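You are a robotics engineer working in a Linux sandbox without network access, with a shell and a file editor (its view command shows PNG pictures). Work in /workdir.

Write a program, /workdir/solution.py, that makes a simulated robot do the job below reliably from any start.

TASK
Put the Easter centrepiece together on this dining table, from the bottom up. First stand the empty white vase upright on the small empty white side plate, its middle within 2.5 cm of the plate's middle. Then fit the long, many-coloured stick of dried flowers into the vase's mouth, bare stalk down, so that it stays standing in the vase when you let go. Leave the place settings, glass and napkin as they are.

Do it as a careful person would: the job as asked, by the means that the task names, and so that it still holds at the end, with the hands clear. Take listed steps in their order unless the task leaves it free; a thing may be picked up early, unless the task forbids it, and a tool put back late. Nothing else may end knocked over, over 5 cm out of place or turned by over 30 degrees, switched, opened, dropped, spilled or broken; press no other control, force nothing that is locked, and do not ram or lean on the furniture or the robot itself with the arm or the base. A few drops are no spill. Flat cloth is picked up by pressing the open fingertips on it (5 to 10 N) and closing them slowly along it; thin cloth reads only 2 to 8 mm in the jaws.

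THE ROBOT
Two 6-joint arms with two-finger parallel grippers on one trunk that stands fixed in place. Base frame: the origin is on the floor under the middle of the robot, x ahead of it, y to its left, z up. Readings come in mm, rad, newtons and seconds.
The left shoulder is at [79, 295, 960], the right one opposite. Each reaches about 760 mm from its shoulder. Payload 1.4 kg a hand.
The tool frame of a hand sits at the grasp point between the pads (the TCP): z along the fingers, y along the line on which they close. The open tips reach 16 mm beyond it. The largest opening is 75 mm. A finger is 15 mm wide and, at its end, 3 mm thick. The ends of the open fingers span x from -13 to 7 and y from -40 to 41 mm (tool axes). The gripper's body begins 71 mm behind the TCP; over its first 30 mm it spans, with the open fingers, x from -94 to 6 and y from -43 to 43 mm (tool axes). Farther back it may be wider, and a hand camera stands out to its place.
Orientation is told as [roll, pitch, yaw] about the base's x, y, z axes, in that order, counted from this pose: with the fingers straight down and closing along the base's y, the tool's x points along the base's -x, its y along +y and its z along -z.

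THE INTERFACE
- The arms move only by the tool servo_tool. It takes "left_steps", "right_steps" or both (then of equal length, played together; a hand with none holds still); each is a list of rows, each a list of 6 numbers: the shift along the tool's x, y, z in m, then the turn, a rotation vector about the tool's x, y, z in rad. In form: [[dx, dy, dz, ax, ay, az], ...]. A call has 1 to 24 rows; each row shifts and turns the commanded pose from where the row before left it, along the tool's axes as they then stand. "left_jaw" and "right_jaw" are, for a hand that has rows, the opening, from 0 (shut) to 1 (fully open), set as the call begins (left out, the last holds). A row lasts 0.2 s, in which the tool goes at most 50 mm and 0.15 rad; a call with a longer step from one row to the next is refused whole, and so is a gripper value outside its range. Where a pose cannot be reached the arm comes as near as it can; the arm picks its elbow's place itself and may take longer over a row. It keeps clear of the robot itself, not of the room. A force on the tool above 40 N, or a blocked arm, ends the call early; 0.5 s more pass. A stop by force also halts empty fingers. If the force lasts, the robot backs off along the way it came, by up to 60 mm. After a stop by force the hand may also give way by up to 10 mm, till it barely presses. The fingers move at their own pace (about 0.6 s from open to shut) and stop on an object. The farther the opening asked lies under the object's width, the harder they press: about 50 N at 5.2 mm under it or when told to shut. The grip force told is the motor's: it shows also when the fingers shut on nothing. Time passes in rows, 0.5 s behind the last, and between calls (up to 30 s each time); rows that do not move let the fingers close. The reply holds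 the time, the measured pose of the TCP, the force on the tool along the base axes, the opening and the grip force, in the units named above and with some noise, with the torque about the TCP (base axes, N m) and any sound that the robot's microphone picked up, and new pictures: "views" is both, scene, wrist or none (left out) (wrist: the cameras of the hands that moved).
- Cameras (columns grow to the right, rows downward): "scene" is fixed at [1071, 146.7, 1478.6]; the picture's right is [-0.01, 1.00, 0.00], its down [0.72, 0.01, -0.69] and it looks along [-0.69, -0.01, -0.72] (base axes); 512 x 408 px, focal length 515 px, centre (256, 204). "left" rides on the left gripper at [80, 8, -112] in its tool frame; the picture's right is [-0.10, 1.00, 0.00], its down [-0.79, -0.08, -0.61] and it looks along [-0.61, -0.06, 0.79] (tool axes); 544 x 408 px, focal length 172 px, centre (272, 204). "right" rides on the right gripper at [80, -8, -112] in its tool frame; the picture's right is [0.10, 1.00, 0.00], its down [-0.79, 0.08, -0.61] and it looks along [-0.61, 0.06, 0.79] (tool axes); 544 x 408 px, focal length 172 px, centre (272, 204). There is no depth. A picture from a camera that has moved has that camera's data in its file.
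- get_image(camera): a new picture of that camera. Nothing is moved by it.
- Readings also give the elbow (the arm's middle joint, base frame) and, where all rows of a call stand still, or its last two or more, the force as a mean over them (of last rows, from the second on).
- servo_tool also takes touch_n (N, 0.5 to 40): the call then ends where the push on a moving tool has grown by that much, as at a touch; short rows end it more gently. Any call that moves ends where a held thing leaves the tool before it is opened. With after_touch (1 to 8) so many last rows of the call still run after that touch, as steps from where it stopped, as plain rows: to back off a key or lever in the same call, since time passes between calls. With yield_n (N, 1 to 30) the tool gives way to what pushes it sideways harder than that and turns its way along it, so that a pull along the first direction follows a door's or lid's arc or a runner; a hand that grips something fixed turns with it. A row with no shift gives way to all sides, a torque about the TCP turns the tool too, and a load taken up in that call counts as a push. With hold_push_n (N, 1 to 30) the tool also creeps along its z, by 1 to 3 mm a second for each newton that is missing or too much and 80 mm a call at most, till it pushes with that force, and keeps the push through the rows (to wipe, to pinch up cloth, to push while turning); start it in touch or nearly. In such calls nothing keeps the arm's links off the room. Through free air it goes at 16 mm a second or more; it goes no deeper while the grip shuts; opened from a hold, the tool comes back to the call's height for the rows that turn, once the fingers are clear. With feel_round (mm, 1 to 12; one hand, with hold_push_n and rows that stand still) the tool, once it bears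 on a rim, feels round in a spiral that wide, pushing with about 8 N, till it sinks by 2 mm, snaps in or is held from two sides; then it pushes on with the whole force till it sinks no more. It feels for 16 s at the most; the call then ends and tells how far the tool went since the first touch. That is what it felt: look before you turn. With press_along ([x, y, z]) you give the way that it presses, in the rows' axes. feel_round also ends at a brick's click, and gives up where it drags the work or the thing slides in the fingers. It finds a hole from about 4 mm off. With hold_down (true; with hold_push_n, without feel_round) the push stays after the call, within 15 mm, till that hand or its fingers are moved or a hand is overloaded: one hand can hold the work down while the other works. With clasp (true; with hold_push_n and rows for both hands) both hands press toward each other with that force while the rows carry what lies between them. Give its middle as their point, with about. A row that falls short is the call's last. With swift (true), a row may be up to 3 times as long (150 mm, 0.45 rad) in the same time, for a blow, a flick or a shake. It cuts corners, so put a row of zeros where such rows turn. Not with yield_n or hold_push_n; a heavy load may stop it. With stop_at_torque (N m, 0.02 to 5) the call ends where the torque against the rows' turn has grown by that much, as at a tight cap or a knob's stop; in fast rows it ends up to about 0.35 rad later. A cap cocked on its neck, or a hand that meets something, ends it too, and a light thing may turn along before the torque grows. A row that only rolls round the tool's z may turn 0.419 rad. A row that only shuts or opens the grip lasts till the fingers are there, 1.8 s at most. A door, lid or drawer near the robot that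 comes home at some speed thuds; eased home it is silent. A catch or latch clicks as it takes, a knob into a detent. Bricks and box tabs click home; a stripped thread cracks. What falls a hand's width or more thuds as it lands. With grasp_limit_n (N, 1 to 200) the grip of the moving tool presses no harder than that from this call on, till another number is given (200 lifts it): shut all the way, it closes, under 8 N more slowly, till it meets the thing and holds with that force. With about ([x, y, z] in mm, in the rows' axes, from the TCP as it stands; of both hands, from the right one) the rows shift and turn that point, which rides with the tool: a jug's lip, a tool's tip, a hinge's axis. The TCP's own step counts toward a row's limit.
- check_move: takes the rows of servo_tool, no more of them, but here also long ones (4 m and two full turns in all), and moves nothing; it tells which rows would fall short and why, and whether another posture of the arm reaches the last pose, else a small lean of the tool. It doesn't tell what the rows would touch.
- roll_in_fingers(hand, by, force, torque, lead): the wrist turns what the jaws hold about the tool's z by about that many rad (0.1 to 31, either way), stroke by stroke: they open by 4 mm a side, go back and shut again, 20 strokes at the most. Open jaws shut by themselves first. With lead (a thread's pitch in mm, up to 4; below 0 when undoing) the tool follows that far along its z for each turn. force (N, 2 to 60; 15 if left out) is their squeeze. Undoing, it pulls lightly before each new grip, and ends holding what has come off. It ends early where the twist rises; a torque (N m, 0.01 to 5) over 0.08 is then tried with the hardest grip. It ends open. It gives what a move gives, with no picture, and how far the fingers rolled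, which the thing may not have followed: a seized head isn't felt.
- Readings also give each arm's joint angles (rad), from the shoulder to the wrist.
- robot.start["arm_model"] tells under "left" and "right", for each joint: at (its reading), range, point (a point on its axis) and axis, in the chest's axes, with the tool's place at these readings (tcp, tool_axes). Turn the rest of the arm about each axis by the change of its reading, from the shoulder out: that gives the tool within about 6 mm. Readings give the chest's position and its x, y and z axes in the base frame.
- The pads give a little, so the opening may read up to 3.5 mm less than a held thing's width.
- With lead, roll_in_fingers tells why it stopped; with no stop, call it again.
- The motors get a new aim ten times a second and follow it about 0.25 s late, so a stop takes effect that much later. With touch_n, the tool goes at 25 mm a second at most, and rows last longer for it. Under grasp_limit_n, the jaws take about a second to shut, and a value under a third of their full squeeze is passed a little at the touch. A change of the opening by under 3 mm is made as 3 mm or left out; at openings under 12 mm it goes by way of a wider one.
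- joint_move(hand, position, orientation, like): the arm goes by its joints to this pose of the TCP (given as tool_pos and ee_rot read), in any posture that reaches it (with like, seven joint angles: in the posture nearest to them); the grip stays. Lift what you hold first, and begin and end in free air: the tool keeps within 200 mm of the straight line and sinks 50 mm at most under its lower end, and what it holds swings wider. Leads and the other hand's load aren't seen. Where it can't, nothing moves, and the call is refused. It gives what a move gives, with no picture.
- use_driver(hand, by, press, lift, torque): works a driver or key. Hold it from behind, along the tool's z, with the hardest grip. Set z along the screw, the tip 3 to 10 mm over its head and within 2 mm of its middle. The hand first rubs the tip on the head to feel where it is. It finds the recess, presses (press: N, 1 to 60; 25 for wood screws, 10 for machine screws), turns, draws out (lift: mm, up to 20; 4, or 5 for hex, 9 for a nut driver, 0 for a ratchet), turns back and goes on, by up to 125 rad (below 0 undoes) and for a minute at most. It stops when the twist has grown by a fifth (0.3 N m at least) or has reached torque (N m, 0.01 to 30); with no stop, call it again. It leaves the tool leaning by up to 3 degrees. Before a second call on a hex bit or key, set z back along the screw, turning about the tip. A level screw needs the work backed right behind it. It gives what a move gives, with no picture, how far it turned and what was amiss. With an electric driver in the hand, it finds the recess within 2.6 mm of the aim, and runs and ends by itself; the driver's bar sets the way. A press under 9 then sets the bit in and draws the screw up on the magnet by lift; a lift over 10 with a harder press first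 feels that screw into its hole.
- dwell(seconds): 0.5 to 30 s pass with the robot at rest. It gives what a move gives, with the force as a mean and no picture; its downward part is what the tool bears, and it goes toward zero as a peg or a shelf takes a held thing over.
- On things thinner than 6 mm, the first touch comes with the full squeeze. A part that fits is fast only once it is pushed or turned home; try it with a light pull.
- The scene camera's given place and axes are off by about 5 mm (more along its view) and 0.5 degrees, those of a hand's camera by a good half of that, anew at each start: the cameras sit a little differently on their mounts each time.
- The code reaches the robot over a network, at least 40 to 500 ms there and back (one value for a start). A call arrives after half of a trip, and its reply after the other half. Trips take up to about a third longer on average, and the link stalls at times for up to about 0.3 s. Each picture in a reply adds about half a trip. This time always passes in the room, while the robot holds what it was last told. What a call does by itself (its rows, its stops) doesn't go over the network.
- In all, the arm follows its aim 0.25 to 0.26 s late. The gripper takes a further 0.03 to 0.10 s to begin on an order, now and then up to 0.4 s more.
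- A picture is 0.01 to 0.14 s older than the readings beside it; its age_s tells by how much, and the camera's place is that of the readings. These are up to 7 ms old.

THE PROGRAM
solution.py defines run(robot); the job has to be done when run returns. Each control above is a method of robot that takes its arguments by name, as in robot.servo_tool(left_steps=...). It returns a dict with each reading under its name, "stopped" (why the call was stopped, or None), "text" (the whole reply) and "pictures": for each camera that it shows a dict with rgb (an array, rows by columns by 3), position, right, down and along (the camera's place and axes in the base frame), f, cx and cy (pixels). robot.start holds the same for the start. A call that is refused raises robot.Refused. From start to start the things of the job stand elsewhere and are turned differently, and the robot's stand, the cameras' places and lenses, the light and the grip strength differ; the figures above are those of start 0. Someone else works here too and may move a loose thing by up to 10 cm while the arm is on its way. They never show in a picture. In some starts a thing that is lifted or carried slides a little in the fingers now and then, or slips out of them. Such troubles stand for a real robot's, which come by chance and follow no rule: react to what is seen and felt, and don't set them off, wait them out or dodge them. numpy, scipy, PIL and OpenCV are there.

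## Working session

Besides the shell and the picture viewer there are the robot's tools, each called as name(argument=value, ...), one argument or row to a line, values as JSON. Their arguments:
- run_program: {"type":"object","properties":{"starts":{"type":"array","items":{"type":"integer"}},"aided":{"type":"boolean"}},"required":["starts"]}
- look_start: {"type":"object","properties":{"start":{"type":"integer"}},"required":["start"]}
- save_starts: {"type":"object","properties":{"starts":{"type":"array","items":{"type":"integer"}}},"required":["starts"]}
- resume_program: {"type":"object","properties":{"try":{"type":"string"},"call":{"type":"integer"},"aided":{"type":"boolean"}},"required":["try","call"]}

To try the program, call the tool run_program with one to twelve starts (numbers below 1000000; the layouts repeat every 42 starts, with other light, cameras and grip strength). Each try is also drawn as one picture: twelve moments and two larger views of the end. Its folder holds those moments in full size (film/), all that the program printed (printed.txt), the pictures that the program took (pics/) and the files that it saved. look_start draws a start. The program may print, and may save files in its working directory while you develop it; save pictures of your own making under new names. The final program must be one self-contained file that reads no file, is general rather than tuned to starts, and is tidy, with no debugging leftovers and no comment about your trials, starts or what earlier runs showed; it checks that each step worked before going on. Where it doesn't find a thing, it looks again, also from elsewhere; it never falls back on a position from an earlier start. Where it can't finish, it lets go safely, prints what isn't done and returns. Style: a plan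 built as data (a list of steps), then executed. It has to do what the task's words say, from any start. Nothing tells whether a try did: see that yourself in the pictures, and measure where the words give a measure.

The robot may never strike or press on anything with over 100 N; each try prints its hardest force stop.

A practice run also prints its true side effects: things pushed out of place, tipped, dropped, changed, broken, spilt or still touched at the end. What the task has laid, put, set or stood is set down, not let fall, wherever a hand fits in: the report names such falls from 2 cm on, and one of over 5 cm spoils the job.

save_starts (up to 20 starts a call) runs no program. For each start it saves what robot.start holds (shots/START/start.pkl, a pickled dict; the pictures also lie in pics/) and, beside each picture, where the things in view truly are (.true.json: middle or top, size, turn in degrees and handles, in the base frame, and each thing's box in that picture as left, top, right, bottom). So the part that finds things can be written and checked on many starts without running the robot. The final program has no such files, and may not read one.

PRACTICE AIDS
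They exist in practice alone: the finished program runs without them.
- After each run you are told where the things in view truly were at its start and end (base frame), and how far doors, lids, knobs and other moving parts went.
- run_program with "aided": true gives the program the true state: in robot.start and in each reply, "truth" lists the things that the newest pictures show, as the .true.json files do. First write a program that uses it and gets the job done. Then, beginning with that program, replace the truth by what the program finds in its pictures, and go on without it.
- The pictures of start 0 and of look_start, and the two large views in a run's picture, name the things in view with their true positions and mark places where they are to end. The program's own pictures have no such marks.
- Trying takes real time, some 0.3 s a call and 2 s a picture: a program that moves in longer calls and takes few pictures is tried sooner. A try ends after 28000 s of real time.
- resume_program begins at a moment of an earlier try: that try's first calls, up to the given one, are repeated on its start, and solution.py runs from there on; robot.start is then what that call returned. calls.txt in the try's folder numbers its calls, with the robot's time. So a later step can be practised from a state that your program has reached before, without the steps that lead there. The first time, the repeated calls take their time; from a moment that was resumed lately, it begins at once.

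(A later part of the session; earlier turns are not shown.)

```bash
cd /workdir && cat src/a_head.py src/b_kinematics.py src/c_vision.py
```

```text
"""Easter centrepiece: the vase goes on the side plate, then the flower stick into the vase.

Things are found by fitting their known shapes to the pictures. One hand works
while the other holds its camera on the plate as a second view. Lengths are in
mm and angles in rad, in the base frame unless a name says otherwise.
"""
from collections import namedtuple

import cv2
import numpy as np
from scipy.spatial.transform import Rotation

UP = np.array([0.0, 0.0, 1.0])

# ---------------------------------------------------------------- the things

TABLE = 760.0
SETTINGS_TOP = TABLE + 45
VASE_RADIUS, VASE_FOOT, VASE_BORE, VASE_HEIGHT, VASE_FLOOR = 52.1, 47.3, 46.8, 120.0, 6.0
VASE_WEIGHT = 2.8
PLATE_RADIUS, PLATE_HEIGHT, PLATE_WELL = 76.6, 16.0, 4.0
STICK_LENGTH, STICK_RADIUS, STICK_BALANCE = 358.0, 15.5, 205.0
# From the stalk's tip on: colour, start, end, radius within the petals' tips.
STICK_BANDS = (("straw", 0, 113, 4.5), ("purple", 113, 179, 11.7), ("magenta", 179, 212, 11.7),
               ("leaf", 212, 242, 11), ("straw", 242, 274, 11), ("purple", 274, 306, 10.3),
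               ("straw", 306, 353, 7.5))
# The napkin is a standing V; its x runs from the fold into the V, where the glass stands.
NAPKIN_HEIGHT, NAPKIN_WING = 155.0, (73.0, 98.0)
GLASS_OFFSET, GLASS_RADIUS, GLASS_HEIGHT = 75.0, 33.0, 135.0

Vase = namedtuple("Vase", "foot axis")
Stick = namedtuple("Stick", "tip along")
Napkin = namedtuple("Napkin", "fold heading")


class Setback(Exception):
    """A step did not go as planned; the job looks again and starts it anew."""


class DeadEnd(Exception):
    """The hands are empty and clear, and there is no way to go on."""


# ------------------------------------------------------------------ geometry

def unit(v):
    return v / np.maximum(np.linalg.norm(v, axis=-1, keepdims=True), 1e-9)


def length(v):
    return np.linalg.norm(v, axis=-1)


def dot(a, b):
    return (a * b).sum(-1, keepdims=True)


def vector(x, y, z):
    return np.stack(np.broadcast_arrays(x, y, z), -1).astype(float)


def heading(angle):
    return vector(np.cos(angle), np.sin(angle), 0)


def bearing(v):
    return np.arctan2(v[..., 1], v[..., 0])


def turn(axis, angle):
    """Rotation matrices about the x (0), y (1) or z (2) axis."""
    angle = np.asarray(angle, float)
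    i, j = (axis + 1) % 3, (axis + 2) % 3
    m = np.zeros(angle.shape + (3, 3))
    m[..., axis, axis] = 1
    m[..., i, i] = m[..., j, j] = np.cos(angle)
    m[..., j, i], m[..., i, j] = np.sin(angle), -np.sin(angle)
    return m


def spin(rotvec):
    return Rotation.from_rotvec(rotvec).as_matrix()


def rotvec_of(matrix):
    return Rotation.from_matrix(matrix).as_rotvec()


def swing(a, b):
    """The shortest rotation that takes direction a to direction b."""
    axis = np.cross(a, b)
    return spin(unit(axis) * np.arctan2(length(axis), a @ b))


def apply(matrix, v):
    return (matrix @ v[..., None])[..., 0]


def grid(*axes):
    """Every combination of the given values, one flat array for each axis."""
    return [a.ravel() for a in np.meshgrid(*axes, indexing="ij")]


def degrees(start, stop, step):
    return np.radians(np.arange(start, stop + 1e-6, step))


def maximise(score, centre, spread, rounds=6, samples=200):
    """Cross-entropy search; score(points, progress) rates many points at once."""
    rng = np.random.default_rng(0)
    best = centre = np.array(centre, float)
    factor = np.diag(np.array(spread, float))
    floor = 1e-4 * factor @ factor + 1e-12 * np.eye(len(centre))
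    for k in range(rounds):
        points = centre + rng.standard_normal((samples, len(centre))) @ factor.T
        points[0], points[1] = centre, best
        values = score(points, k / (rounds - 1))
        elite = points[np.argsort(-values)[:samples // 8]]
        best, offsets, centre = elite[0], elite - centre, elite.mean(0)
        factor = np.linalg.cholesky(0.8 * offsets.T @ offsets / len(elite) + 0.2 * factor @ factor.T + floor)
    return best, float(values.max())



# ---------------------------------------------------------------- kinematics

BASES = {"left": np.array([60.0, 300.0, 960.0]), "right": np.array([60.0, -300.0, 960.0])}
FINGERS_DOWN = np.diag([-1.0, 1.0, -1.0])
SHOULDER, UPPER_ARM, FOREARM, WRIST = 20.0, 264.0, np.hypot(245, 60), 74.0
ELBOW_BEND = np.arctan2(245, 60) - np.pi / 2
WRIST_TO_TCP = np.array([44.0, 0.0, 166.3])
# The elbow is kept a little short of straight.
JOINT_LOW = np.array([-2.5, -1.536, 0.4, -1.536, -1.536, -2.059])
JOINT_HIGH = np.array([2.5, 2.059, 3.054, 1.536, 1.536, 2.059])

Pose = namedtuple("Pose", "position rotation")


def inverse(base, pose):
    """The joint angles for each pose; one that is out of reach gets a straight elbow."""
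    wrist = pose.position - pose.rotation @ WRIST_TO_TCP - base
    pan = bearing(wrist)
    m = turn(2, -pan) @ pose.rotation @ FINGERS_DOWN
    pitch = np.arctan2(m[..., 0, 2], m[..., 2, 2])
    out = length(wrist[..., :2]) - SHOULDER + WRIST * np.sin(pitch)
    up = wrist[..., 2] + WRIST * np.cos(pitch)
    span = np.hypot(out, up)
    bend = np.arccos(np.clip((span ** 2 - UPPER_ARM ** 2 - FOREARM ** 2) / (2 * UPPER_ARM * FOREARM), -1, 1))
    shoulder = np.arctan2(out, up) - np.arctan2(FOREARM * np.sin(bend), UPPER_ARM + FOREARM * np.cos(bend))
    elbow = bend - ELBOW_BEND
    return np.stack([pan, shoulder, elbow, pitch - shoulder - elbow + np.pi,
                     np.arcsin(np.clip(-m[..., 1, 2], -1, 1)), np.arctan2(m[..., 1, 0], m[..., 1, 1])], -1)


def joint_margin(joints):
    """The least angle to a limit; the last bend of the elbow adds little reach, so it counts for less."""
    return np.minimum((joints - JOINT_LOW) * [1, 1, 0.22, 1, 1, 1], JOINT_HIGH - joints).min(-1)


def within_limits(joints):
    return np.clip(joints, JOINT_LOW - [0, 0, 0.1, 0, 0, 0], JOINT_HIGH)


def skeleton(base, joints):
    """The places of shoulder, elbow, the forearm's end and the wrist, and the tool's pose."""
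    pan, shoulder, elbow, flex, side, roll = np.moveaxis(joints, -1, 0)
    places = [base + SHOULDER * heading(pan)]
    for size, lean in ((UPPER_ARM, shoulder), (FOREARM, shoulder + elbow + ELBOW_BEND),
                       (WRIST, shoulder + elbow + flex)):
        places.append(places[-1] + size * vector(np.sin(lean) * np.cos(pan), np.sin(lean) * np.sin(pan), np.cos(lean)))
    rotation = turn(2, pan) @ turn(1, shoulder + elbow + flex - np.pi) @ turn(0, side) @ turn(2, roll) @ FINGERS_DOWN
    return places, Pose(places[-1] + rotation @ WRIST_TO_TCP, rotation)


def forward(base, joints):
    return skeleton(base, joints)[1]


def in_base(pose, points):
    return pose.position[..., None, :] + points @ np.swapaxes(pose.rotation, -1, -2)


def carried(pose, held):
    """A thing that is given in the tool's frame, in the base frame."""
    return type(held)(pose.position + apply(pose.rotation, held[0]), apply(pose.rotation, held[1]))

# -------------------------------------------------------------------- vision

EDGE_BINS = 12
UNSEEN = 0.25
# Colour name: hue range in degrees, least saturation, least brightness.
COLOURS = {"runner": (135, 195, 0.18, 10), "purple": (240, 300, 0.2, 25), "magenta": (320, 358, 0.42, 25),
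           "leaf": (65, 120, 0.35, 15), "straw": (26, 56, 0.24, 55), "daffodil": (25, 56, 0.62, 45)}

# The straight edges of a finger's outline as its hand's camera sees it, in the tool frame; y counts from the pad.
FINGER_EDGES = np.array([[[-45.5, 2.2, -29.8], [-7.5, -0.1, 11.1]], [[7.2, 2.6, 12.2], [7, 6.8, -10.2]],
                         [[7, 8.7, -16.2], [7.2, 19.4, -42.1]]])

Eye = namedtuple("Eye", "position axes")


def ramp(x, low, high):
    return np.clip((x - low) / (high - low), 0, 1)


def in_camera(eye, points):
    return (points - eye.position[:, None]) @ eye.axes.transpose(0, 2, 1)


class View:
    """A picture as colour maps and directed edges, with the camera that took it."""

    def __init__(self, camera, shot, joints=None):
        self.camera, self.joints = camera, joints
        self.told = self.eye = Eye(np.array([shot["position"]], float),
                                   np.array([[shot["right"], shot["down"], shot["along"]]], float))
        self.focal, self.centre = float(shot["f"]), np.array([shot["cx"], shot["cy"]], float) - 0.5
        image = self.white_balanced(np.asarray(shot["rgb"], np.float32)[..., :3])
        self.height, self.width = image.shape[:2]
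        hue, saturation, value = cv2.split(cv2.cvtColor(cv2.GaussianBlur(image, (0, 0), 0.8), cv2.COLOR_RGB2HSV))
        self.maps = {name: ramp(hue, low - 5, low + 5) * ramp(hue, high + 5, high - 5)
                     * ramp(saturation, least - 0.05, least + 0.05) * ramp(value, 0.8 * dim, 1.2 * dim)
                     for name, (low, high, least, dim) in COLOURS.items()}
        self.maps["pale"] = ramp(saturation, 0.28, 0.18) * ramp(value, 55, 80)
        self.maps["dark"] = ramp(value, 60, 35) * (1 - self.maps["runner"])
        self.maps["light"] = image[..., 1]
        robot = (value < 55) & (saturation * value < 9)
        self.hidden = cv2.dilate(cv2.morphologyEx(robot.astype(np.uint8), cv2.MORPH_OPEN, np.ones((7, 7))),
                                 np.ones((5, 5))) > 0
        self.edges = self.edge_distances(image.mean(2))
        self.blurred = {}

    @staticmethod
    def white_balanced(image):
        brightness, top = image.mean(2), image.max(2)
        greyish = (np.ptp(image, axis=2) < 0.3 * top) & (top < 250) & (top > 5)
        if greyish.sum() < 100:
            return image
        white = np.median(image[greyish & (brightness >= np.percentile(brightness[greyish], 70))], axis=0)
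        return image * (200 / white)

    def edge_distances(self, grey):
        """For each way that an edge can brighten: the distance to the nearest such edge of something pale."""
        smooth = cv2.GaussianBlur(grey, (0, 0), 0.9)
        dx, dy = (cv2.Sobel(smooth, cv2.CV_32F, *order) for order in ((1, 0), (0, 1)))
        edges = cv2.Canny((4 * dx).astype(np.int16), (4 * dy).astype(np.int16), 60, 130, L2gradient=True) > 0
        edges &= (cv2.dilate(self.maps["pale"], np.ones((5, 5))) > 0.5) & ~self.hidden
        way = np.arctan2(dy, dx)
        return np.array([cv2.distanceTransform((~(edges & (np.cos(way - a) > 0.9))).astype(np.uint8), cv2.DIST_L2, 5)
                         for a in np.arange(EDGE_BINS) * 2 * np.pi / EDGE_BINS])

    def project(self, eye, points):
        local = in_camera(eye, points)
        return self.centre + self.focal * local[..., :2] / np.maximum(local[..., 2:], 1e-3)

    def on_level(self, pixels, z):
        """Where the rays through these pixels meet a level plane."""
        (position,), (axes,) = self.eye
        rays = np.c_[(pixels - self.centre) / self.focal, np.ones(len(pixels))] @ axes
        return position + rays * ((z - position[2]) / np.minimum(rays[:, 2:], -1e-3))

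    def indices(self, pixels):
        column = np.clip(pixels[..., 0] + 0.5, 0, self.width - 1).astype(np.intp)
        row = np.clip(pixels[..., 1] + 0.5, 0, self.height - 1).astype(np.intp)
        return row, column, (column > 0) & (column < self.width - 1) & (row > 0) & (row < self.height - 1)

    def colour(self, name, pixels, blur):
        blur = max(0.5, round(2 * blur) / 2)
        if (name, blur) not in self.blurred:
            self.blurred[name, blur] = cv2.GaussianBlur(self.maps[name], (0, 0), blur)
        flat = np.clip(pixels, -50, 5000).reshape(len(pixels), -1, 2).astype(np.float32)
        return cv2.remap(self.blurred[name, blur], flat, None, cv2.INTER_LINEAR).reshape(pixels.shape[:-1])

    def trace(self, eye, line, blur, darker=0.0):
        """How well each piece of a line lies on an edge that is brighter on its left."""
        pixels = self.project(eye, line)
        step = np.diff(pixels, axis=1)
        row, column, inside = self.indices(pixels[:, 1:] - step / 2)
        way = np.rint(np.arctan2(-step[..., 0], step[..., 1]) * (EDGE_BINS / 2 / np.pi)).astype(np.intp)
        fit = 1 / (1 + (self.edges[way % EDGE_BINS, row, column] / blur) ** 2)
        if darker:
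            other = self.edges[(way + EDGE_BINS // 2) % EDGE_BINS, row, column]
            fit = np.maximum(fit, darker / (1 + (other / blur) ** 2))
        return np.where(inside & ~self.hidden[row, column], fit, UNSEEN)


def circle(centre, front, side, radius, angles):
    return centre[:, None] + radius * (np.cos(angles)[..., None] * front[:, None]
                                       + np.sin(angles)[..., None] * side[:, None])


def vase_fit(view, eye, vase, blur):
    """Rates upright or leaning vases by the two edges of the rim, the outline and the pale body."""
    foot, axis = np.broadcast_arrays(*vase, eye.position)[:2]
    to_eye = eye.position - foot
    level = to_eye - axis * dot(to_eye, axis)
    front = unit(level)
    side = np.cross(axis, front)
    mouth, whole = foot + VASE_HEIGHT * axis, np.linspace(0, 2 * np.pi, 29)
    half = np.arccos(np.clip(VASE_RADIUS / np.maximum(length(level), 1), 0, 1))[:, None]
    low, high = (circle(centre, front, side, radius, half * np.array([-1, 1]))
                 for centre, radius in ((foot, VASE_FOOT), (mouth, VASE_RADIUS)))
    flanks = low[:, :, None] + np.linspace(0.08, 0.97, 10)[:, None] * (high - low)[:, :, None]
    base = circle(foot + 4 * axis, front, side, VASE_FOOT, 0.9 * half * np.linspace(-1, 1, 13))
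    edges = np.concatenate([
        view.trace(eye, circle(mouth, front, side, VASE_RADIUS, whole), blur, 0.6),
        view.trace(eye, circle(mouth, front, side, VASE_BORE, -whole), blur),
        view.trace(eye, flanks[:, 0, ::-1], blur, 0.7),
        view.trace(eye, flanks[:, 1], blur, 0.7),
        view.trace(eye, base, blur, 0.7)], axis=1)
    body = np.concatenate([circle(foot + z * axis, front, side, VASE_RADIUS, 0.6 * half * np.linspace(-1, 1, 4))
                           for z in (20, 60, 100)], axis=1)
    return edges.mean(1) - 0.5 * view.colour("runner", view.project(eye, body), 1).mean(1)


def plate_fit(view, eye, centre, blur):
    """Rates side plates by their outline and their plain pale face."""
    centre = np.broadcast_arrays(centre, eye.position)[0] + PLATE_HEIGHT * UP
    front, side, whole = np.eye(3)[:1], np.eye(3)[1:2], np.linspace(0, 2 * np.pi, 49)
    outline = view.trace(eye, circle(centre, front, side, PLATE_RADIUS, whole), blur + 0.5)
    face, around = (view.project(eye, circle(centre, front, side, PLATE_RADIUS + gap, whole[::3])) for gap in (-12, 8))
    return (0.8 * outline.mean(1) - 0.5 * view.colour("runner", face, 1).mean(1)
            + 0.2 * view.colour("runner", around, 1).mean(1))


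def stick_fit(view, eye, stick, blur):
    """Rates sticks by each band's colour on them against that colour beside them; from the head's end, petals look dark."""
    tip, along = np.broadcast_arrays(*stick, eye.position)[:2]
    to_eye = eye.position - tip
    front = unit(to_eye - along * dot(to_eye, along))
    side = np.cross(along, front)
    end_on = 0.7 * ramp(dot(unit(to_eye - STICK_BALANCE * along), along), 0.5, 0.75)[..., None] * (along[:, 2:, None] > 0.5)
    total = weights = 0
    for name, start, end, radius in STICK_BANDS:
        count = int((end - start) / 7)
        places = start + (np.arange(count) + 0.5) * (end - start) / count
        across = np.array([[0.65, -0.75], [1, 0], [0.65, 0.75], [0, -1 - 5 / radius], [0, 1 + 5 / radius]]) * radius
        section = across[:, :1] * front[:, None] + across[:, 1:] * side[:, None]
        points = (tip[:, None] + places[:, None] * along[:, None])[:, :, None] + section[:, None]
        pixels = view.project(eye, points.reshape(len(tip), -1, 3)).reshape(len(tip), count, 5, 2)
        seen = view.colour(name, pixels, blur)
        if start and end_on.any():
            seen = np.maximum(seen, end_on * view.colour("dark", pixels, blur))
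        weight = 0.6 if name == "straw" else 1.0
        total = total + weight * (seen[..., :3].mean(2) - seen[..., 3:].mean(2)).sum(1)
        weights += weight * count
    return total / weights


def napkin_fit(view, eye, napkin, blur):
    """Rates standing napkins by the daffodils on their wings and the runner around their feet."""
    fold, inward = napkin.fold[:, None], heading(napkin.heading)[:, None]
    across = np.cross(UP, inward)
    wings = [NAPKIN_WING[0] * inward + sign * NAPKIN_WING[1] * across for sign in (-1, 1)]

    def mean(name, places):
        out, up = np.array(places).T[..., None]
        points = np.concatenate([fold + out * wing + up * NAPKIN_HEIGHT * UP for wing in wings], axis=1)
        return view.colour(name, view.project(eye, points), blur).mean(1)

    printed = [(a, b) for a in (0.2, 0.3, 0.4, 0.5, 0.6) for b in (0.12, 0.22, 0.32, 0.42, 0.52) if a + b < 0.86]
    border = [(a, b) for a in np.linspace(0.04, 0.85, 8) for b in (0.04, 0.92 - a)] + [(0.04, b) for b in (0.3, 0.6)]
    outside = [(a, b) for a in np.linspace(0, 1, 8) for b in (-0.07, 1.08 - a)]
    return (mean("daffodil", printed) - mean("daffodil", outside)
            - 0.7 * mean("runner", border) + 0.5 * mean("runner", outside))


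def finger_fit(view, eye, pose, opening, blur):
    """Rates the places of a hand's camera by how much lighter its picture is just outside the fingers' outline."""
    start, end = np.swapaxes(FINGER_EDGES + [0, opening / 2, 0], 0, 1)[:, :, None]
    lines, total = start + np.linspace(0, 1, 12)[:, None] * (end - start), 0
    for sign in (-1, 1):
        pixels = view.project(eye, in_base(pose, lines.reshape(1, -1, 3) * [1, sign, 1])).reshape(-1, *lines.shape[:2], 2)
        outward = sign * blur * unit(pixels[:, :, -1:] - pixels[:, :, :1])[..., ::-1] * [1, -1]
        step = view.colour("light", pixels + outward, 0.6 * blur) - view.colour("light", pixels - outward, 0.6 * blur)
        total = total + (step / np.sqrt(np.abs(step) + 5)).mean((1, 2))
    return total


def blur_at(progress, coarse):
    return coarse ** (1 - progress)


def best_of(rate, seeds, spread, coarse=3.0, keep=3, apart=30.0):
    """Refines the most promising seeds that lie apart; gives (parameters, rating) pairs, best first."""
    values = np.concatenate([rate(seeds[k:k + 2000], coarse) for k in range(0, len(seeds), 2000)])
    found = []
    for _ in range(keep):
        seed = seeds[values.argmax()]
        found.append(maximise(lambda x, progress: rate(x, blur_at(progress, coarse)), seed, spread,
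                              rounds=4 + len(spread)))
        values = np.where(length(seeds[:, :2] - seed[:2]) < apart, -np.inf, values)
        if not np.isfinite(values.max()):
            break
    return sorted(found, key=lambda f: -f[1])


def jointly(fit, views, thing, blur):
    return np.mean([fit(view, view.eye, thing, blur) for view in views], axis=0)


def spots(centre, reach, step):
    offsets = np.arange(-reach, reach + step / 2, step)
    points = np.stack(grid(offsets, offsets), -1)
    return centre[:2] + points[length(points) <= 1.01 * reach]


def tinted_pixels(view, name, count):
    pixels = np.argwhere(view.maps[name] > 0.6)[:, ::-1]
    return pixels[np.linspace(0, len(pixels) - 1, min(count, len(pixels))).astype(int)].astype(float)


def locate_vase(views, centre, reach):
    def vase(x):
        return Vase(vector(x[..., 0], x[..., 1], TABLE), UP)
    x, rating = best_of(lambda x, blur: jointly(vase_fit, views, vase(x), blur), spots(centre, reach, 6), [4, 4])[0]
    return vase(x), rating


def locate_vase_on_plate(views, centre):
    """Off the plate's middle the vase leans, with one side of its foot on the rising rim."""
    def vase(x):
        axis = unit(vector(x[..., 2], x[..., 3], 1))
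        height = TABLE + PLATE_WELL + VASE_FOOT * length(axis[..., :2])
        return Vase(vector(x[..., 0] - VASE_HEIGHT * axis[..., 0], x[..., 1] - VASE_HEIGHT * axis[..., 1], height), axis)
    mouths, leans = spots(centre, 18, 3), spots(np.zeros(2), 0.16, 0.08)
    mouth, lean = grid(np.arange(len(mouths)), np.arange(len(leans)))
    x, rating = best_of(lambda x, blur: jointly(vase_fit, views, vase(x), blur), np.c_[mouths[mouth], leans[lean]],
                        [3, 3, 0.04, 0.04], keep=2, apart=6)[0]
    return vase(x), rating


def locate_plate(views, centre, reach):
    def plate(x):
        return vector(x[..., 0], x[..., 1], TABLE)
    x, rating = best_of(lambda x, blur: jointly(plate_fit, views, plate(x), blur), spots(centre, reach, 7), [4, 4])[0]
    return plate(x), rating


def lying_stick(x):
    """From the place of its point of balance and its heading."""
    along = heading(x[..., 2])
    return Stick(vector(x[..., 0], x[..., 1], TABLE + STICK_RADIUS) - STICK_BALANCE * along, along)


def lying_seeds(view):
    seeds = [np.zeros((1, 3))]
    for name, start, end, _ in STICK_BANDS[1:4]:
        places = view.on_level(tinted_pixels(view, name, 25), TABLE + 1.5 * STICK_RADIUS)
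        index, angle = grid(np.arange(len(places)), degrees(0, 354, 6))
        seeds.append(np.c_[(places[index] + (STICK_BALANCE - (start + end) / 2) * heading(angle))[:, :2], angle])
    return np.concatenate(seeds)


def locate_lying_stick(views):
    x, rating = best_of(lambda x, blur: jointly(stick_fit, views, lying_stick(x), blur),
                        np.concatenate([lying_seeds(view) for view in views]), [6, 6, 0.05], keep=2, apart=15)[0]
    return lying_stick(x), rating


def locate_standing_stick(views, vase):
    def stick(x):
        return Stick(vase.foot + vector(x[..., 0], x[..., 1], VASE_FLOOR), unit(vector(x[..., 2], x[..., 3], 1)))
    azimuth, offset = grid(degrees(0, 355, 5), np.linspace(-38, 22, 9))
    way = heading(azimuth)[:, :2]
    seeds = np.c_[offset[:, None] * way, ((VASE_BORE - STICK_RADIUS - offset) / VASE_HEIGHT)[:, None] * way]
    x, rating = best_of(lambda x, blur: jointly(stick_fit, views, stick(x), blur), seeds, [5, 5, 0.04, 0.04], keep=2)[0]
    return stick(x), rating


def locate_held(views, side, fit, pose, held, play):
    """Where a thing lies in the tool's frame after it may have swivelled and slid, and how far off the hand is.

    The hand's own camera shows the first; the other two show both together.
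    """
    spread = np.r_[0.025, play.swivel / 8, 0.025, play.slide / 5, 1.5, play.slide / 5, 5, 5, 5]

    def moved(x):
        turned = spin(x[..., :3])
        return type(held)(apply(turned, held[0] + x[..., 3:6]), turned @ held[1])

    def ratings(x, blur):
        origin, axis = carried(pose, moved(x))
        return np.array([fit(view, view.eye, type(held)(origin + x[:, 6:] * (view.camera != side), axis), blur)
                         for view in views])

    swivel, slide = grid(np.arange(-play.swivel, play.swivel, 0.03), np.linspace(-play.slide, play.slide, 9))
    seeds = np.c_[np.outer(swivel, [0, 1, 0]), np.outer(slide, held[1]), np.zeros((len(slide), 3))]
    x, _ = best_of(lambda x, blur: ratings(x, blur).mean(0) - 0.006 * np.log1p((x / spread) ** 2).sum(1),
                   seeds, spread * [1, 0.5, 1, 1, 1, 1, 1, 1, 1], coarse=5, keep=2, apart=0.1)[0]
    locate_held.last = np.round(ratings(x[None], 1)[:, 0], 2), np.round(x[:3], 2), np.round(x[3:])
    return moved(x), x[6:], ratings(x[None], 1).max()


def locate_napkin(views, centre, reach):
    """The standing napkin near a place, or None where the pictures leave it in doubt."""
    def napkin(x):
        return Napkin(vector(x[..., 0], x[..., 1], TABLE), x[..., 2])
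    places = np.concatenate([view.on_level(tinted_pixels(view, "daffodil", 100), TABLE + 50) for view in views])
    places = places[length(places[:, :2] - centre[:2]) < reach]
    if not len(places):
        return None
    index, angle, sign = grid(np.arange(0, len(places), 1 + len(places) // 200), degrees(0, 345, 15), [-1, 1])
    wing = NAPKIN_WING[0] * heading(angle) + (sign * NAPKIN_WING[1])[:, None] * heading(angle + np.pi / 2)
    seeds = np.c_[(places[index] - 0.35 * wing)[:, :2], angle]
    (best, rating), *others = best_of(lambda x, blur: jointly(napkin_fit, views, napkin(x), blur + 0.5), seeds,
                                      [10, 10, 0.15], keep=8, apart=30)
    rivals = [value for x, value in others if length(x[:2] - best[:2]) > 30 or np.cos(x[2] - best[2]) < 0.9]
    locate_napkin.last = best, rating, rivals[:1]
    return napkin(best) if rating > 1.12 * max(rivals + [0.12]) else None


def bare_runner(views, points):
    """Whether some picture shows nothing but the runner under each point."""
    points = (points * [1, 1, 0] + TABLE * UP)[None]
    return np.max([view.colour("runner", view.project(view.eye, points), 1)[0] for view in views], axis=0) > 0.5


def runner_middle(view, plate):
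    """The middle of the free runner around the plate: a place well away from the table's edges."""
    places = vector(*spots(plate, 450, 20).T, TABLE)
    return np.vstack([plate, places[bare_runner([view], places)]]).mean(0)
```

```bash
cd /workdir && cat src/d_rig.py src/e_motion.py
```

```text
# --------------------------------------------------------------- calibration

CAMERAS = ("scene", "left", "right")
# A camera's errors: its arm's six joint readings, the arm's place, the turn and the shift of its mount.
JOINTS, ARM_SHIFT, MOUNT_TURN, MOUNT_SHIFT, ERRORS = slice(0, 6), slice(6, 9), slice(9, 12), slice(12, 15), 15
MOUNT_ERRORS = np.array([0.004, 0.004, 0.004, 2, 2, 3.3])
HAND_ERRORS = np.r_[np.radians([0.8, 1.5, 2.5, 4.5, 2.5, 3.0]), 4, 4, 4, 0.003, 0.003, 0.002, 0.4, 0.4, 0.4]
SCENE_ERRORS = np.r_[HAND_ERRORS[:9], 0.008, 0.008, 0.008, 4, 4, 8]
DRIFT = np.r_[np.radians([0.2, 0.2, 0.3, 0.3, 0.2, 0.2]), 2.5, 2.5, 2.5, np.zeros(6)]  # while the joints move by 1 rad

# What is known of a kind of thing: how to rate it, how numbers place it on the table, its landmarks,
# the least rating that counts as a sighting, and how loosely a sighting places the landmarks.
Kind = namedtuple("Kind", "fit placed numbers marks least looseness")
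KINDS = {
    "vase": Kind(vase_fit, lambda x, vase: Vase(vector(x[..., 0], x[..., 1], vase.foot[2]), vase.axis),
                 lambda vase: vase.foot[:2],
                 lambda vase: np.stack([vase.foot, vase.foot + VASE_HEIGHT * vase.axis], -2), 0.4, 1.0),
    "plate": Kind(plate_fit, lambda x, plate: vector(x[..., 0], x[..., 1], TABLE), lambda plate: plate[:2],
                  lambda plate: (plate + PLATE_HEIGHT * UP)[..., None, :], 0.5, 1.0),
    "stick": Kind(stick_fit, lambda x, stick: lying_stick(x),
                  lambda stick: np.r_[(stick.tip + STICK_BALANCE * stick.along)[:2], bearing(stick.along)],
                  lambda stick: np.stack([stick.tip + s * stick.along for s in (90, 280)], -2), 0.28, 2.5)}
Sighting = namedtuple("Sighting", "view name marks rating")


def sight(view, name, thing):
    """Where a thing's landmarks lie before the camera, from this picture alone."""
    kind = KINDS[name]
    marks = kind.marks(thing)
    centre, (position,), (axes,) = marks.mean(0), *view.eye
    reach = length(centre - position)
    turned = swing(axes[2], unit(centre - position)) @ axes.T
    spread = np.array([0.02, 0.02, 0.02, 3 * reach / view.focal, 3 * reach / view.focal, 0.03 * reach])

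    def eyes(x):
        rotation = spin(x[:, :3])
        return Eye(centre + rotation @ (position - centre) + x[:, 3:] @ turned.T, axes @ rotation.transpose(0, 2, 1))

    def score(x, progress):
        return kind.fit(view, eyes(x), thing, blur_at(progress, 3)) - 0.004 * ((x / spread) ** 2).sum(1)

    x, rating = maximise(score, np.zeros(6), spread, rounds=12, samples=160)
    return Sighting(view, name, in_camera(eyes(x[None]), marks[None])[0], rating)


class Rig:
    """A running estimate of the errors in the joint readings and the cameras' mounts."""

    def __init__(self):
        self.errors = np.zeros(len(CAMERAS) * ERRORS)
        self.covariance = np.diag(np.r_[SCENE_ERRORS, np.zeros(2 * ERRORS)] ** 2)
        self.postures = {}

    @staticmethod
    def part(camera):
        return np.arange(ERRORS) + ERRORS * CAMERAS.index(camera)

    def errors_of(self, camera):
        return self.errors[self.part(camera)]

    def doubt(self, side, joints):
        """Widens the estimate for an arm that has moved. The joints' errors turn the tool but hardly shift it."""
        sizes = DRIFT * np.sqrt(length(joints - self.postures[side])) if side in self.postures else HAND_ERRORS
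        places = forward(BASES[side], joints + np.vstack([np.zeros(6), 1e-3 * np.eye(6)])).position
        effects = np.eye(ERRORS)
        effects[ARM_SHIFT, JOINTS] = (places[0] - places[1:]).T / 1e-3
        self.covariance[np.ix_(self.part(side), self.part(side))] += (effects * sizes ** 2) @ effects.T
        self.postures[side] = joints

    def shift(self, side, offset):
        """Corrects an arm's place, in a way that later pictures can undo."""
        part = self.part(side)[ARM_SHIFT]
        self.errors[part] += offset
        self.covariance[np.ix_(part, part)] += np.outer(offset, offset) / 2

    @staticmethod
    def eyes(view, errors):
        position, axes = view.told
        if view.camera in BASES:
            read = forward(BASES[view.camera], view.joints)
            true = forward(BASES[view.camera] + errors[:, ARM_SHIFT], view.joints + errors[:, JOINTS])
            change = true.rotation @ read.rotation.T
            position, axes = true.position + change @ (position[0] - read.position), axes @ change.transpose(0, 2, 1)
        return Eye(position + (errors[:, None, MOUNT_SHIFT] @ axes)[:, 0], spin(errors[:, MOUNT_TURN]) @ axes)

    def find_mount(self, view, opening):
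        """Finds how a hand's camera sits on its mount from where it shows the open fingers."""
        pose = forward(BASES[view.camera], view.joints)

        def score(z, progress):
            eye = self.eyes(view, np.c_[np.zeros((len(z), ARM_SHIFT.stop)), z * MOUNT_ERRORS])
            return finger_fit(view, eye, pose, opening, blur_at(progress, 5)) - 0.02 * dot(z, z)[:, 0]

        found = maximise(score, np.zeros(6), np.full(6, 1.3), rounds=16, samples=300)[0]
        self.errors[self.part(view.camera)[ARM_SHIFT.stop:]] = found * MOUNT_ERRORS

    def place(self, views):
        for view in views:
            view.eye = self.eyes(view, self.errors_of(view.camera)[None])

    def align(self, view, things):
        """Moves a hand's camera, as far as its joints are in doubt, until it shows the things where they are."""
        part = self.part(view.camera)
        doubt = np.linalg.cholesky(self.covariance[np.ix_(part, part)])[:, :ARM_SHIFT.stop]

        def eyes(z):
            return self.eyes(view, self.errors[part] + z @ doubt.T)

        def score(z, progress):
            eye, blur = eyes(z), blur_at(progress, 8)
            return sum(KINDS[name].fit(view, eye, thing, blur) for name, thing in things.items()) - 0.01 * dot(z, z)[:, 0]

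        view.eye = eyes(maximise(score, np.zeros(9), np.full(9, 1.3), rounds=16, samples=400)[0][None])

    def learn(self, sightings, things):
        """Takes in what was seen at one moment; gives the things as all its pictures together place them."""
        names = sorted({s.name for s in sightings})
        numbers = [KINDS[name].numbers(things[name]) for name in names]
        count = self.errors.size
        ends = count + np.cumsum([len(n) for n in numbers])
        known = np.pad(np.linalg.inv(self.covariance), (0, ends[-1] - count)) + 1e-6 * np.eye(ends[-1])

        def placed(x, name):
            k = names.index(name)
            return KINDS[name].placed(x[..., ends[k] - len(numbers[k]):ends[k]], things[name])

        def misses(x, s):
            local = in_camera(self.eyes(s.view, x[:, self.part(s.view.camera)]), KINDS[s.name].marks(placed(x, s.name)))
            ray, reach = unit(s.marks), length(s.marks)[:, None]
            deep = dot(local - s.marks, ray)
            return ((local - s.marks - deep * ray) / np.hypot(0.5 * reach / s.view.focal, 0.8)
                    + deep * ray / np.hypot(0.012 * reach, 1.5)).reshape(len(x), -1) / KINDS[s.name].looseness

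        x = before = np.concatenate([self.errors, *numbers])
        for tolerance in (30, 15, 8, 4, 3, 3):
            information, pull = known.copy(), known @ (before - x)
            for s in sightings:
                miss = misses(x + np.vstack([0 * x, 1e-4 * np.eye(len(x))]), s)
                slope, trust = (miss[1:] - miss[0]) / 1e-4, 1 / (1 + (miss[0] @ miss[0]) / tolerance ** 2)
                information, pull = information + trust * slope @ slope.T, pull - trust * slope @ miss[0]
            x = x + np.linalg.solve(information, pull)
        self.errors, self.covariance = x[:count], np.linalg.inv(information)[:count, :count]
        self.last = [(s.view.camera[0] + s.name[0], round(s.rating, 2), np.round(misses(x[None], s)[0], 1).tolist()) for s in sightings]
        return {name: placed(x, name) for name in names}


# -------------------------------------------------------------------- motion

FULL_OPENING = 75.0
JOINT_FRICTION = np.radians([0.18, 0.7, 0.42, 0.55, 0.3, 0.3])
JOINT_STIFFNESS = np.array([80.0, 80.0, 40.0, 10.0, 10.0, 10.0])
FAST, STEADY, SLOW = 35, 18, 8  # mm a row
STILL = [0.0] * 6


class Arm:
    """One arm, moved by its true joint angles.

    The commands lead these by the joints' friction, by the sag under a load
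    and by a trim that the readings give.
    """

    def __init__(self, robot, side, rig):
        self.robot, self.side, self.rig = robot, side, rig
        self.reply, self.opening = robot.start, FULL_OPENING
        self.weight, self.load_point, self.lead = 0.0, np.zeros(3), np.zeros(6)
        self.command, self.aim, self.trim = self.read_pose(), self.read_joints(), np.zeros(6)
        self.trail = []
        self.lens = View(side, robot.start["pictures"][side], self.aim)
        rig.find_mount(self.lens, self.read("width"))
        self.mount = Eye((self.lens.eye.position[0] - self.command.position) @ self.command.rotation,
                         self.lens.eye.axes[0] @ self.command.rotation)

    def read(self, name):
        return self.reply[f"{self.side}_{name}"]

    def read_pose(self):
        return Pose(np.array(self.read("tool_pos"), float),
                    Rotation.from_euler("xyz", self.read("ee_rot")).as_matrix() @ FINGERS_DOWN)

    def read_joints(self):
        return inverse(BASES[self.side], self.read_pose())

    @property
    def base(self):
        return BASES[self.side] + self.rig.errors_of(self.side)[ARM_SHIFT]

    @property
    def misreading(self):
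        return self.rig.errors_of(self.side)[JOINTS]

    @property
    def joints(self):
        return self.read_joints() + self.misreading

    @property
    def pose(self):
        return forward(self.base, self.joints)

    @property
    def goal(self):
        """The pose that the tool was last sent to."""
        return forward(self.base, self.aim + self.misreading)

    def margin(self, joints):
        """How far these angles are from the limits, both as they truly are and as they would be read."""
        return np.minimum(joint_margin(joints), joint_margin(joints - self.misreading))

    def solve(self, pose):
        return inverse(self.base, pose)

    def sag(self, joints):
        pose = forward(self.base, joints + np.vstack([np.zeros(6), 1e-3 * np.eye(6)]))
        heights = (pose.position + pose.rotation @ self.load_point)[:, 2]
        return self.weight * (heights[1:] - heights[0]) / JOINT_STIFFNESS

    def rows_to(self, aim, pace):
        self.lead = np.clip(self.lead + 2 * (aim - self.aim), -JOINT_FRICTION, JOINT_FRICTION)
        self.trim, self.aim = np.where(self.trim * (aim - self.aim) < 0, 0, self.trim), aim
        goal = forward(BASES[self.side], within_limits(aim + self.lead + self.trim + self.sag(aim)))
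        shift, twist = goal.position - self.command.position, rotvec_of(self.command.rotation.T @ goal.rotation)
        count = int(np.ceil(max(length(shift) / pace, 250 * length(twist) / pace, 1e-6)))
        rows = [[*map(float, (self.command.rotation @ spin(twist * k / count)).T @ shift / count / 1000),
                 *map(float, twist / count)] for k in range(count)]
        self.command = goal
        return rows

    def send(self, rows, **options):
        for k in range(0, len(rows), 24):
            self.reply = self.robot.servo_tool(**{f"{self.side}_steps": rows[k:k + 24]}, **options,
                                               **{f"{self.side}_jaw": self.opening / FULL_OPENING})
            if self.reply["stopped"]:
                self.command, self.aim, self.trim = self.read_pose(), self.read_joints(), np.zeros(6)
                raise Setback(self.reply["stopped"])

    def follow(self, path, pace=FAST):
        aims = [joints - self.misreading for joints in path]
        self.trail += aims
        self.send([row for aim in aims for row in self.rows_to(aim, pace)])

    def line(self, goal):
        """Joint angles along the straight way from the present aim to a pose."""
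        start = self.goal
        shift, twist = goal.position - start.position, rotvec_of(goal.rotation @ start.rotation.T)
        t = np.linspace(0, 1, 2 + int(max(length(shift), 250 * length(twist)) / 7.5))[1:, None]
        return self.solve(Pose(start.position + t * shift, spin(t * twist) @ start.rotation))

    def move(self, goal, pace=STEADY):
        path = self.line(goal)
        if length(forward(self.base, within_limits(path[-1])).position - goal.position) > 8:
            raise Setback("the pose is out of reach")
        self.follow(path[::-1][::pace // SLOW][::-1], pace)

    def move_towards(self, goal):
        """Goes as far along the straight way as the joints allow."""
        path = self.line(goal)
        self.follow(path[np.minimum.accumulate(self.margin(path)) >= min(0, self.margin(self.joints))][1::2], STEADY)

    def miss(self):
        """From where the tool should be to where it is."""
        return self.read_pose().position - forward(BASES[self.side], self.aim).position

    def settle(self):
        """Trims the commands until the tool is where it should be."""
        for _ in range(2):
            if length(self.miss()) < 3:
                break
            self.trim = np.clip(self.trim + self.aim - self.read_joints(), -0.05, 0.05)
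            self.send(self.rows_to(self.aim, SLOW))

    def bear(self, weight, point):
        """Takes up or gives off a load without moving the aim."""
        self.weight, self.load_point, self.trim = weight, point, np.zeros(6)
        self.send(self.rows_to(self.aim, SLOW))

    def set_jaws(self, opening, force=200):
        """Opens or shuts the fingers and waits until they stand still."""
        self.opening = opening
        self.send([STILL] * 6, grasp_limit_n=force)
        for _ in range(6):
            width = self.read("width")
            self.send([STILL])
            if abs(self.read("width") - width) < 0.35:
                break
```

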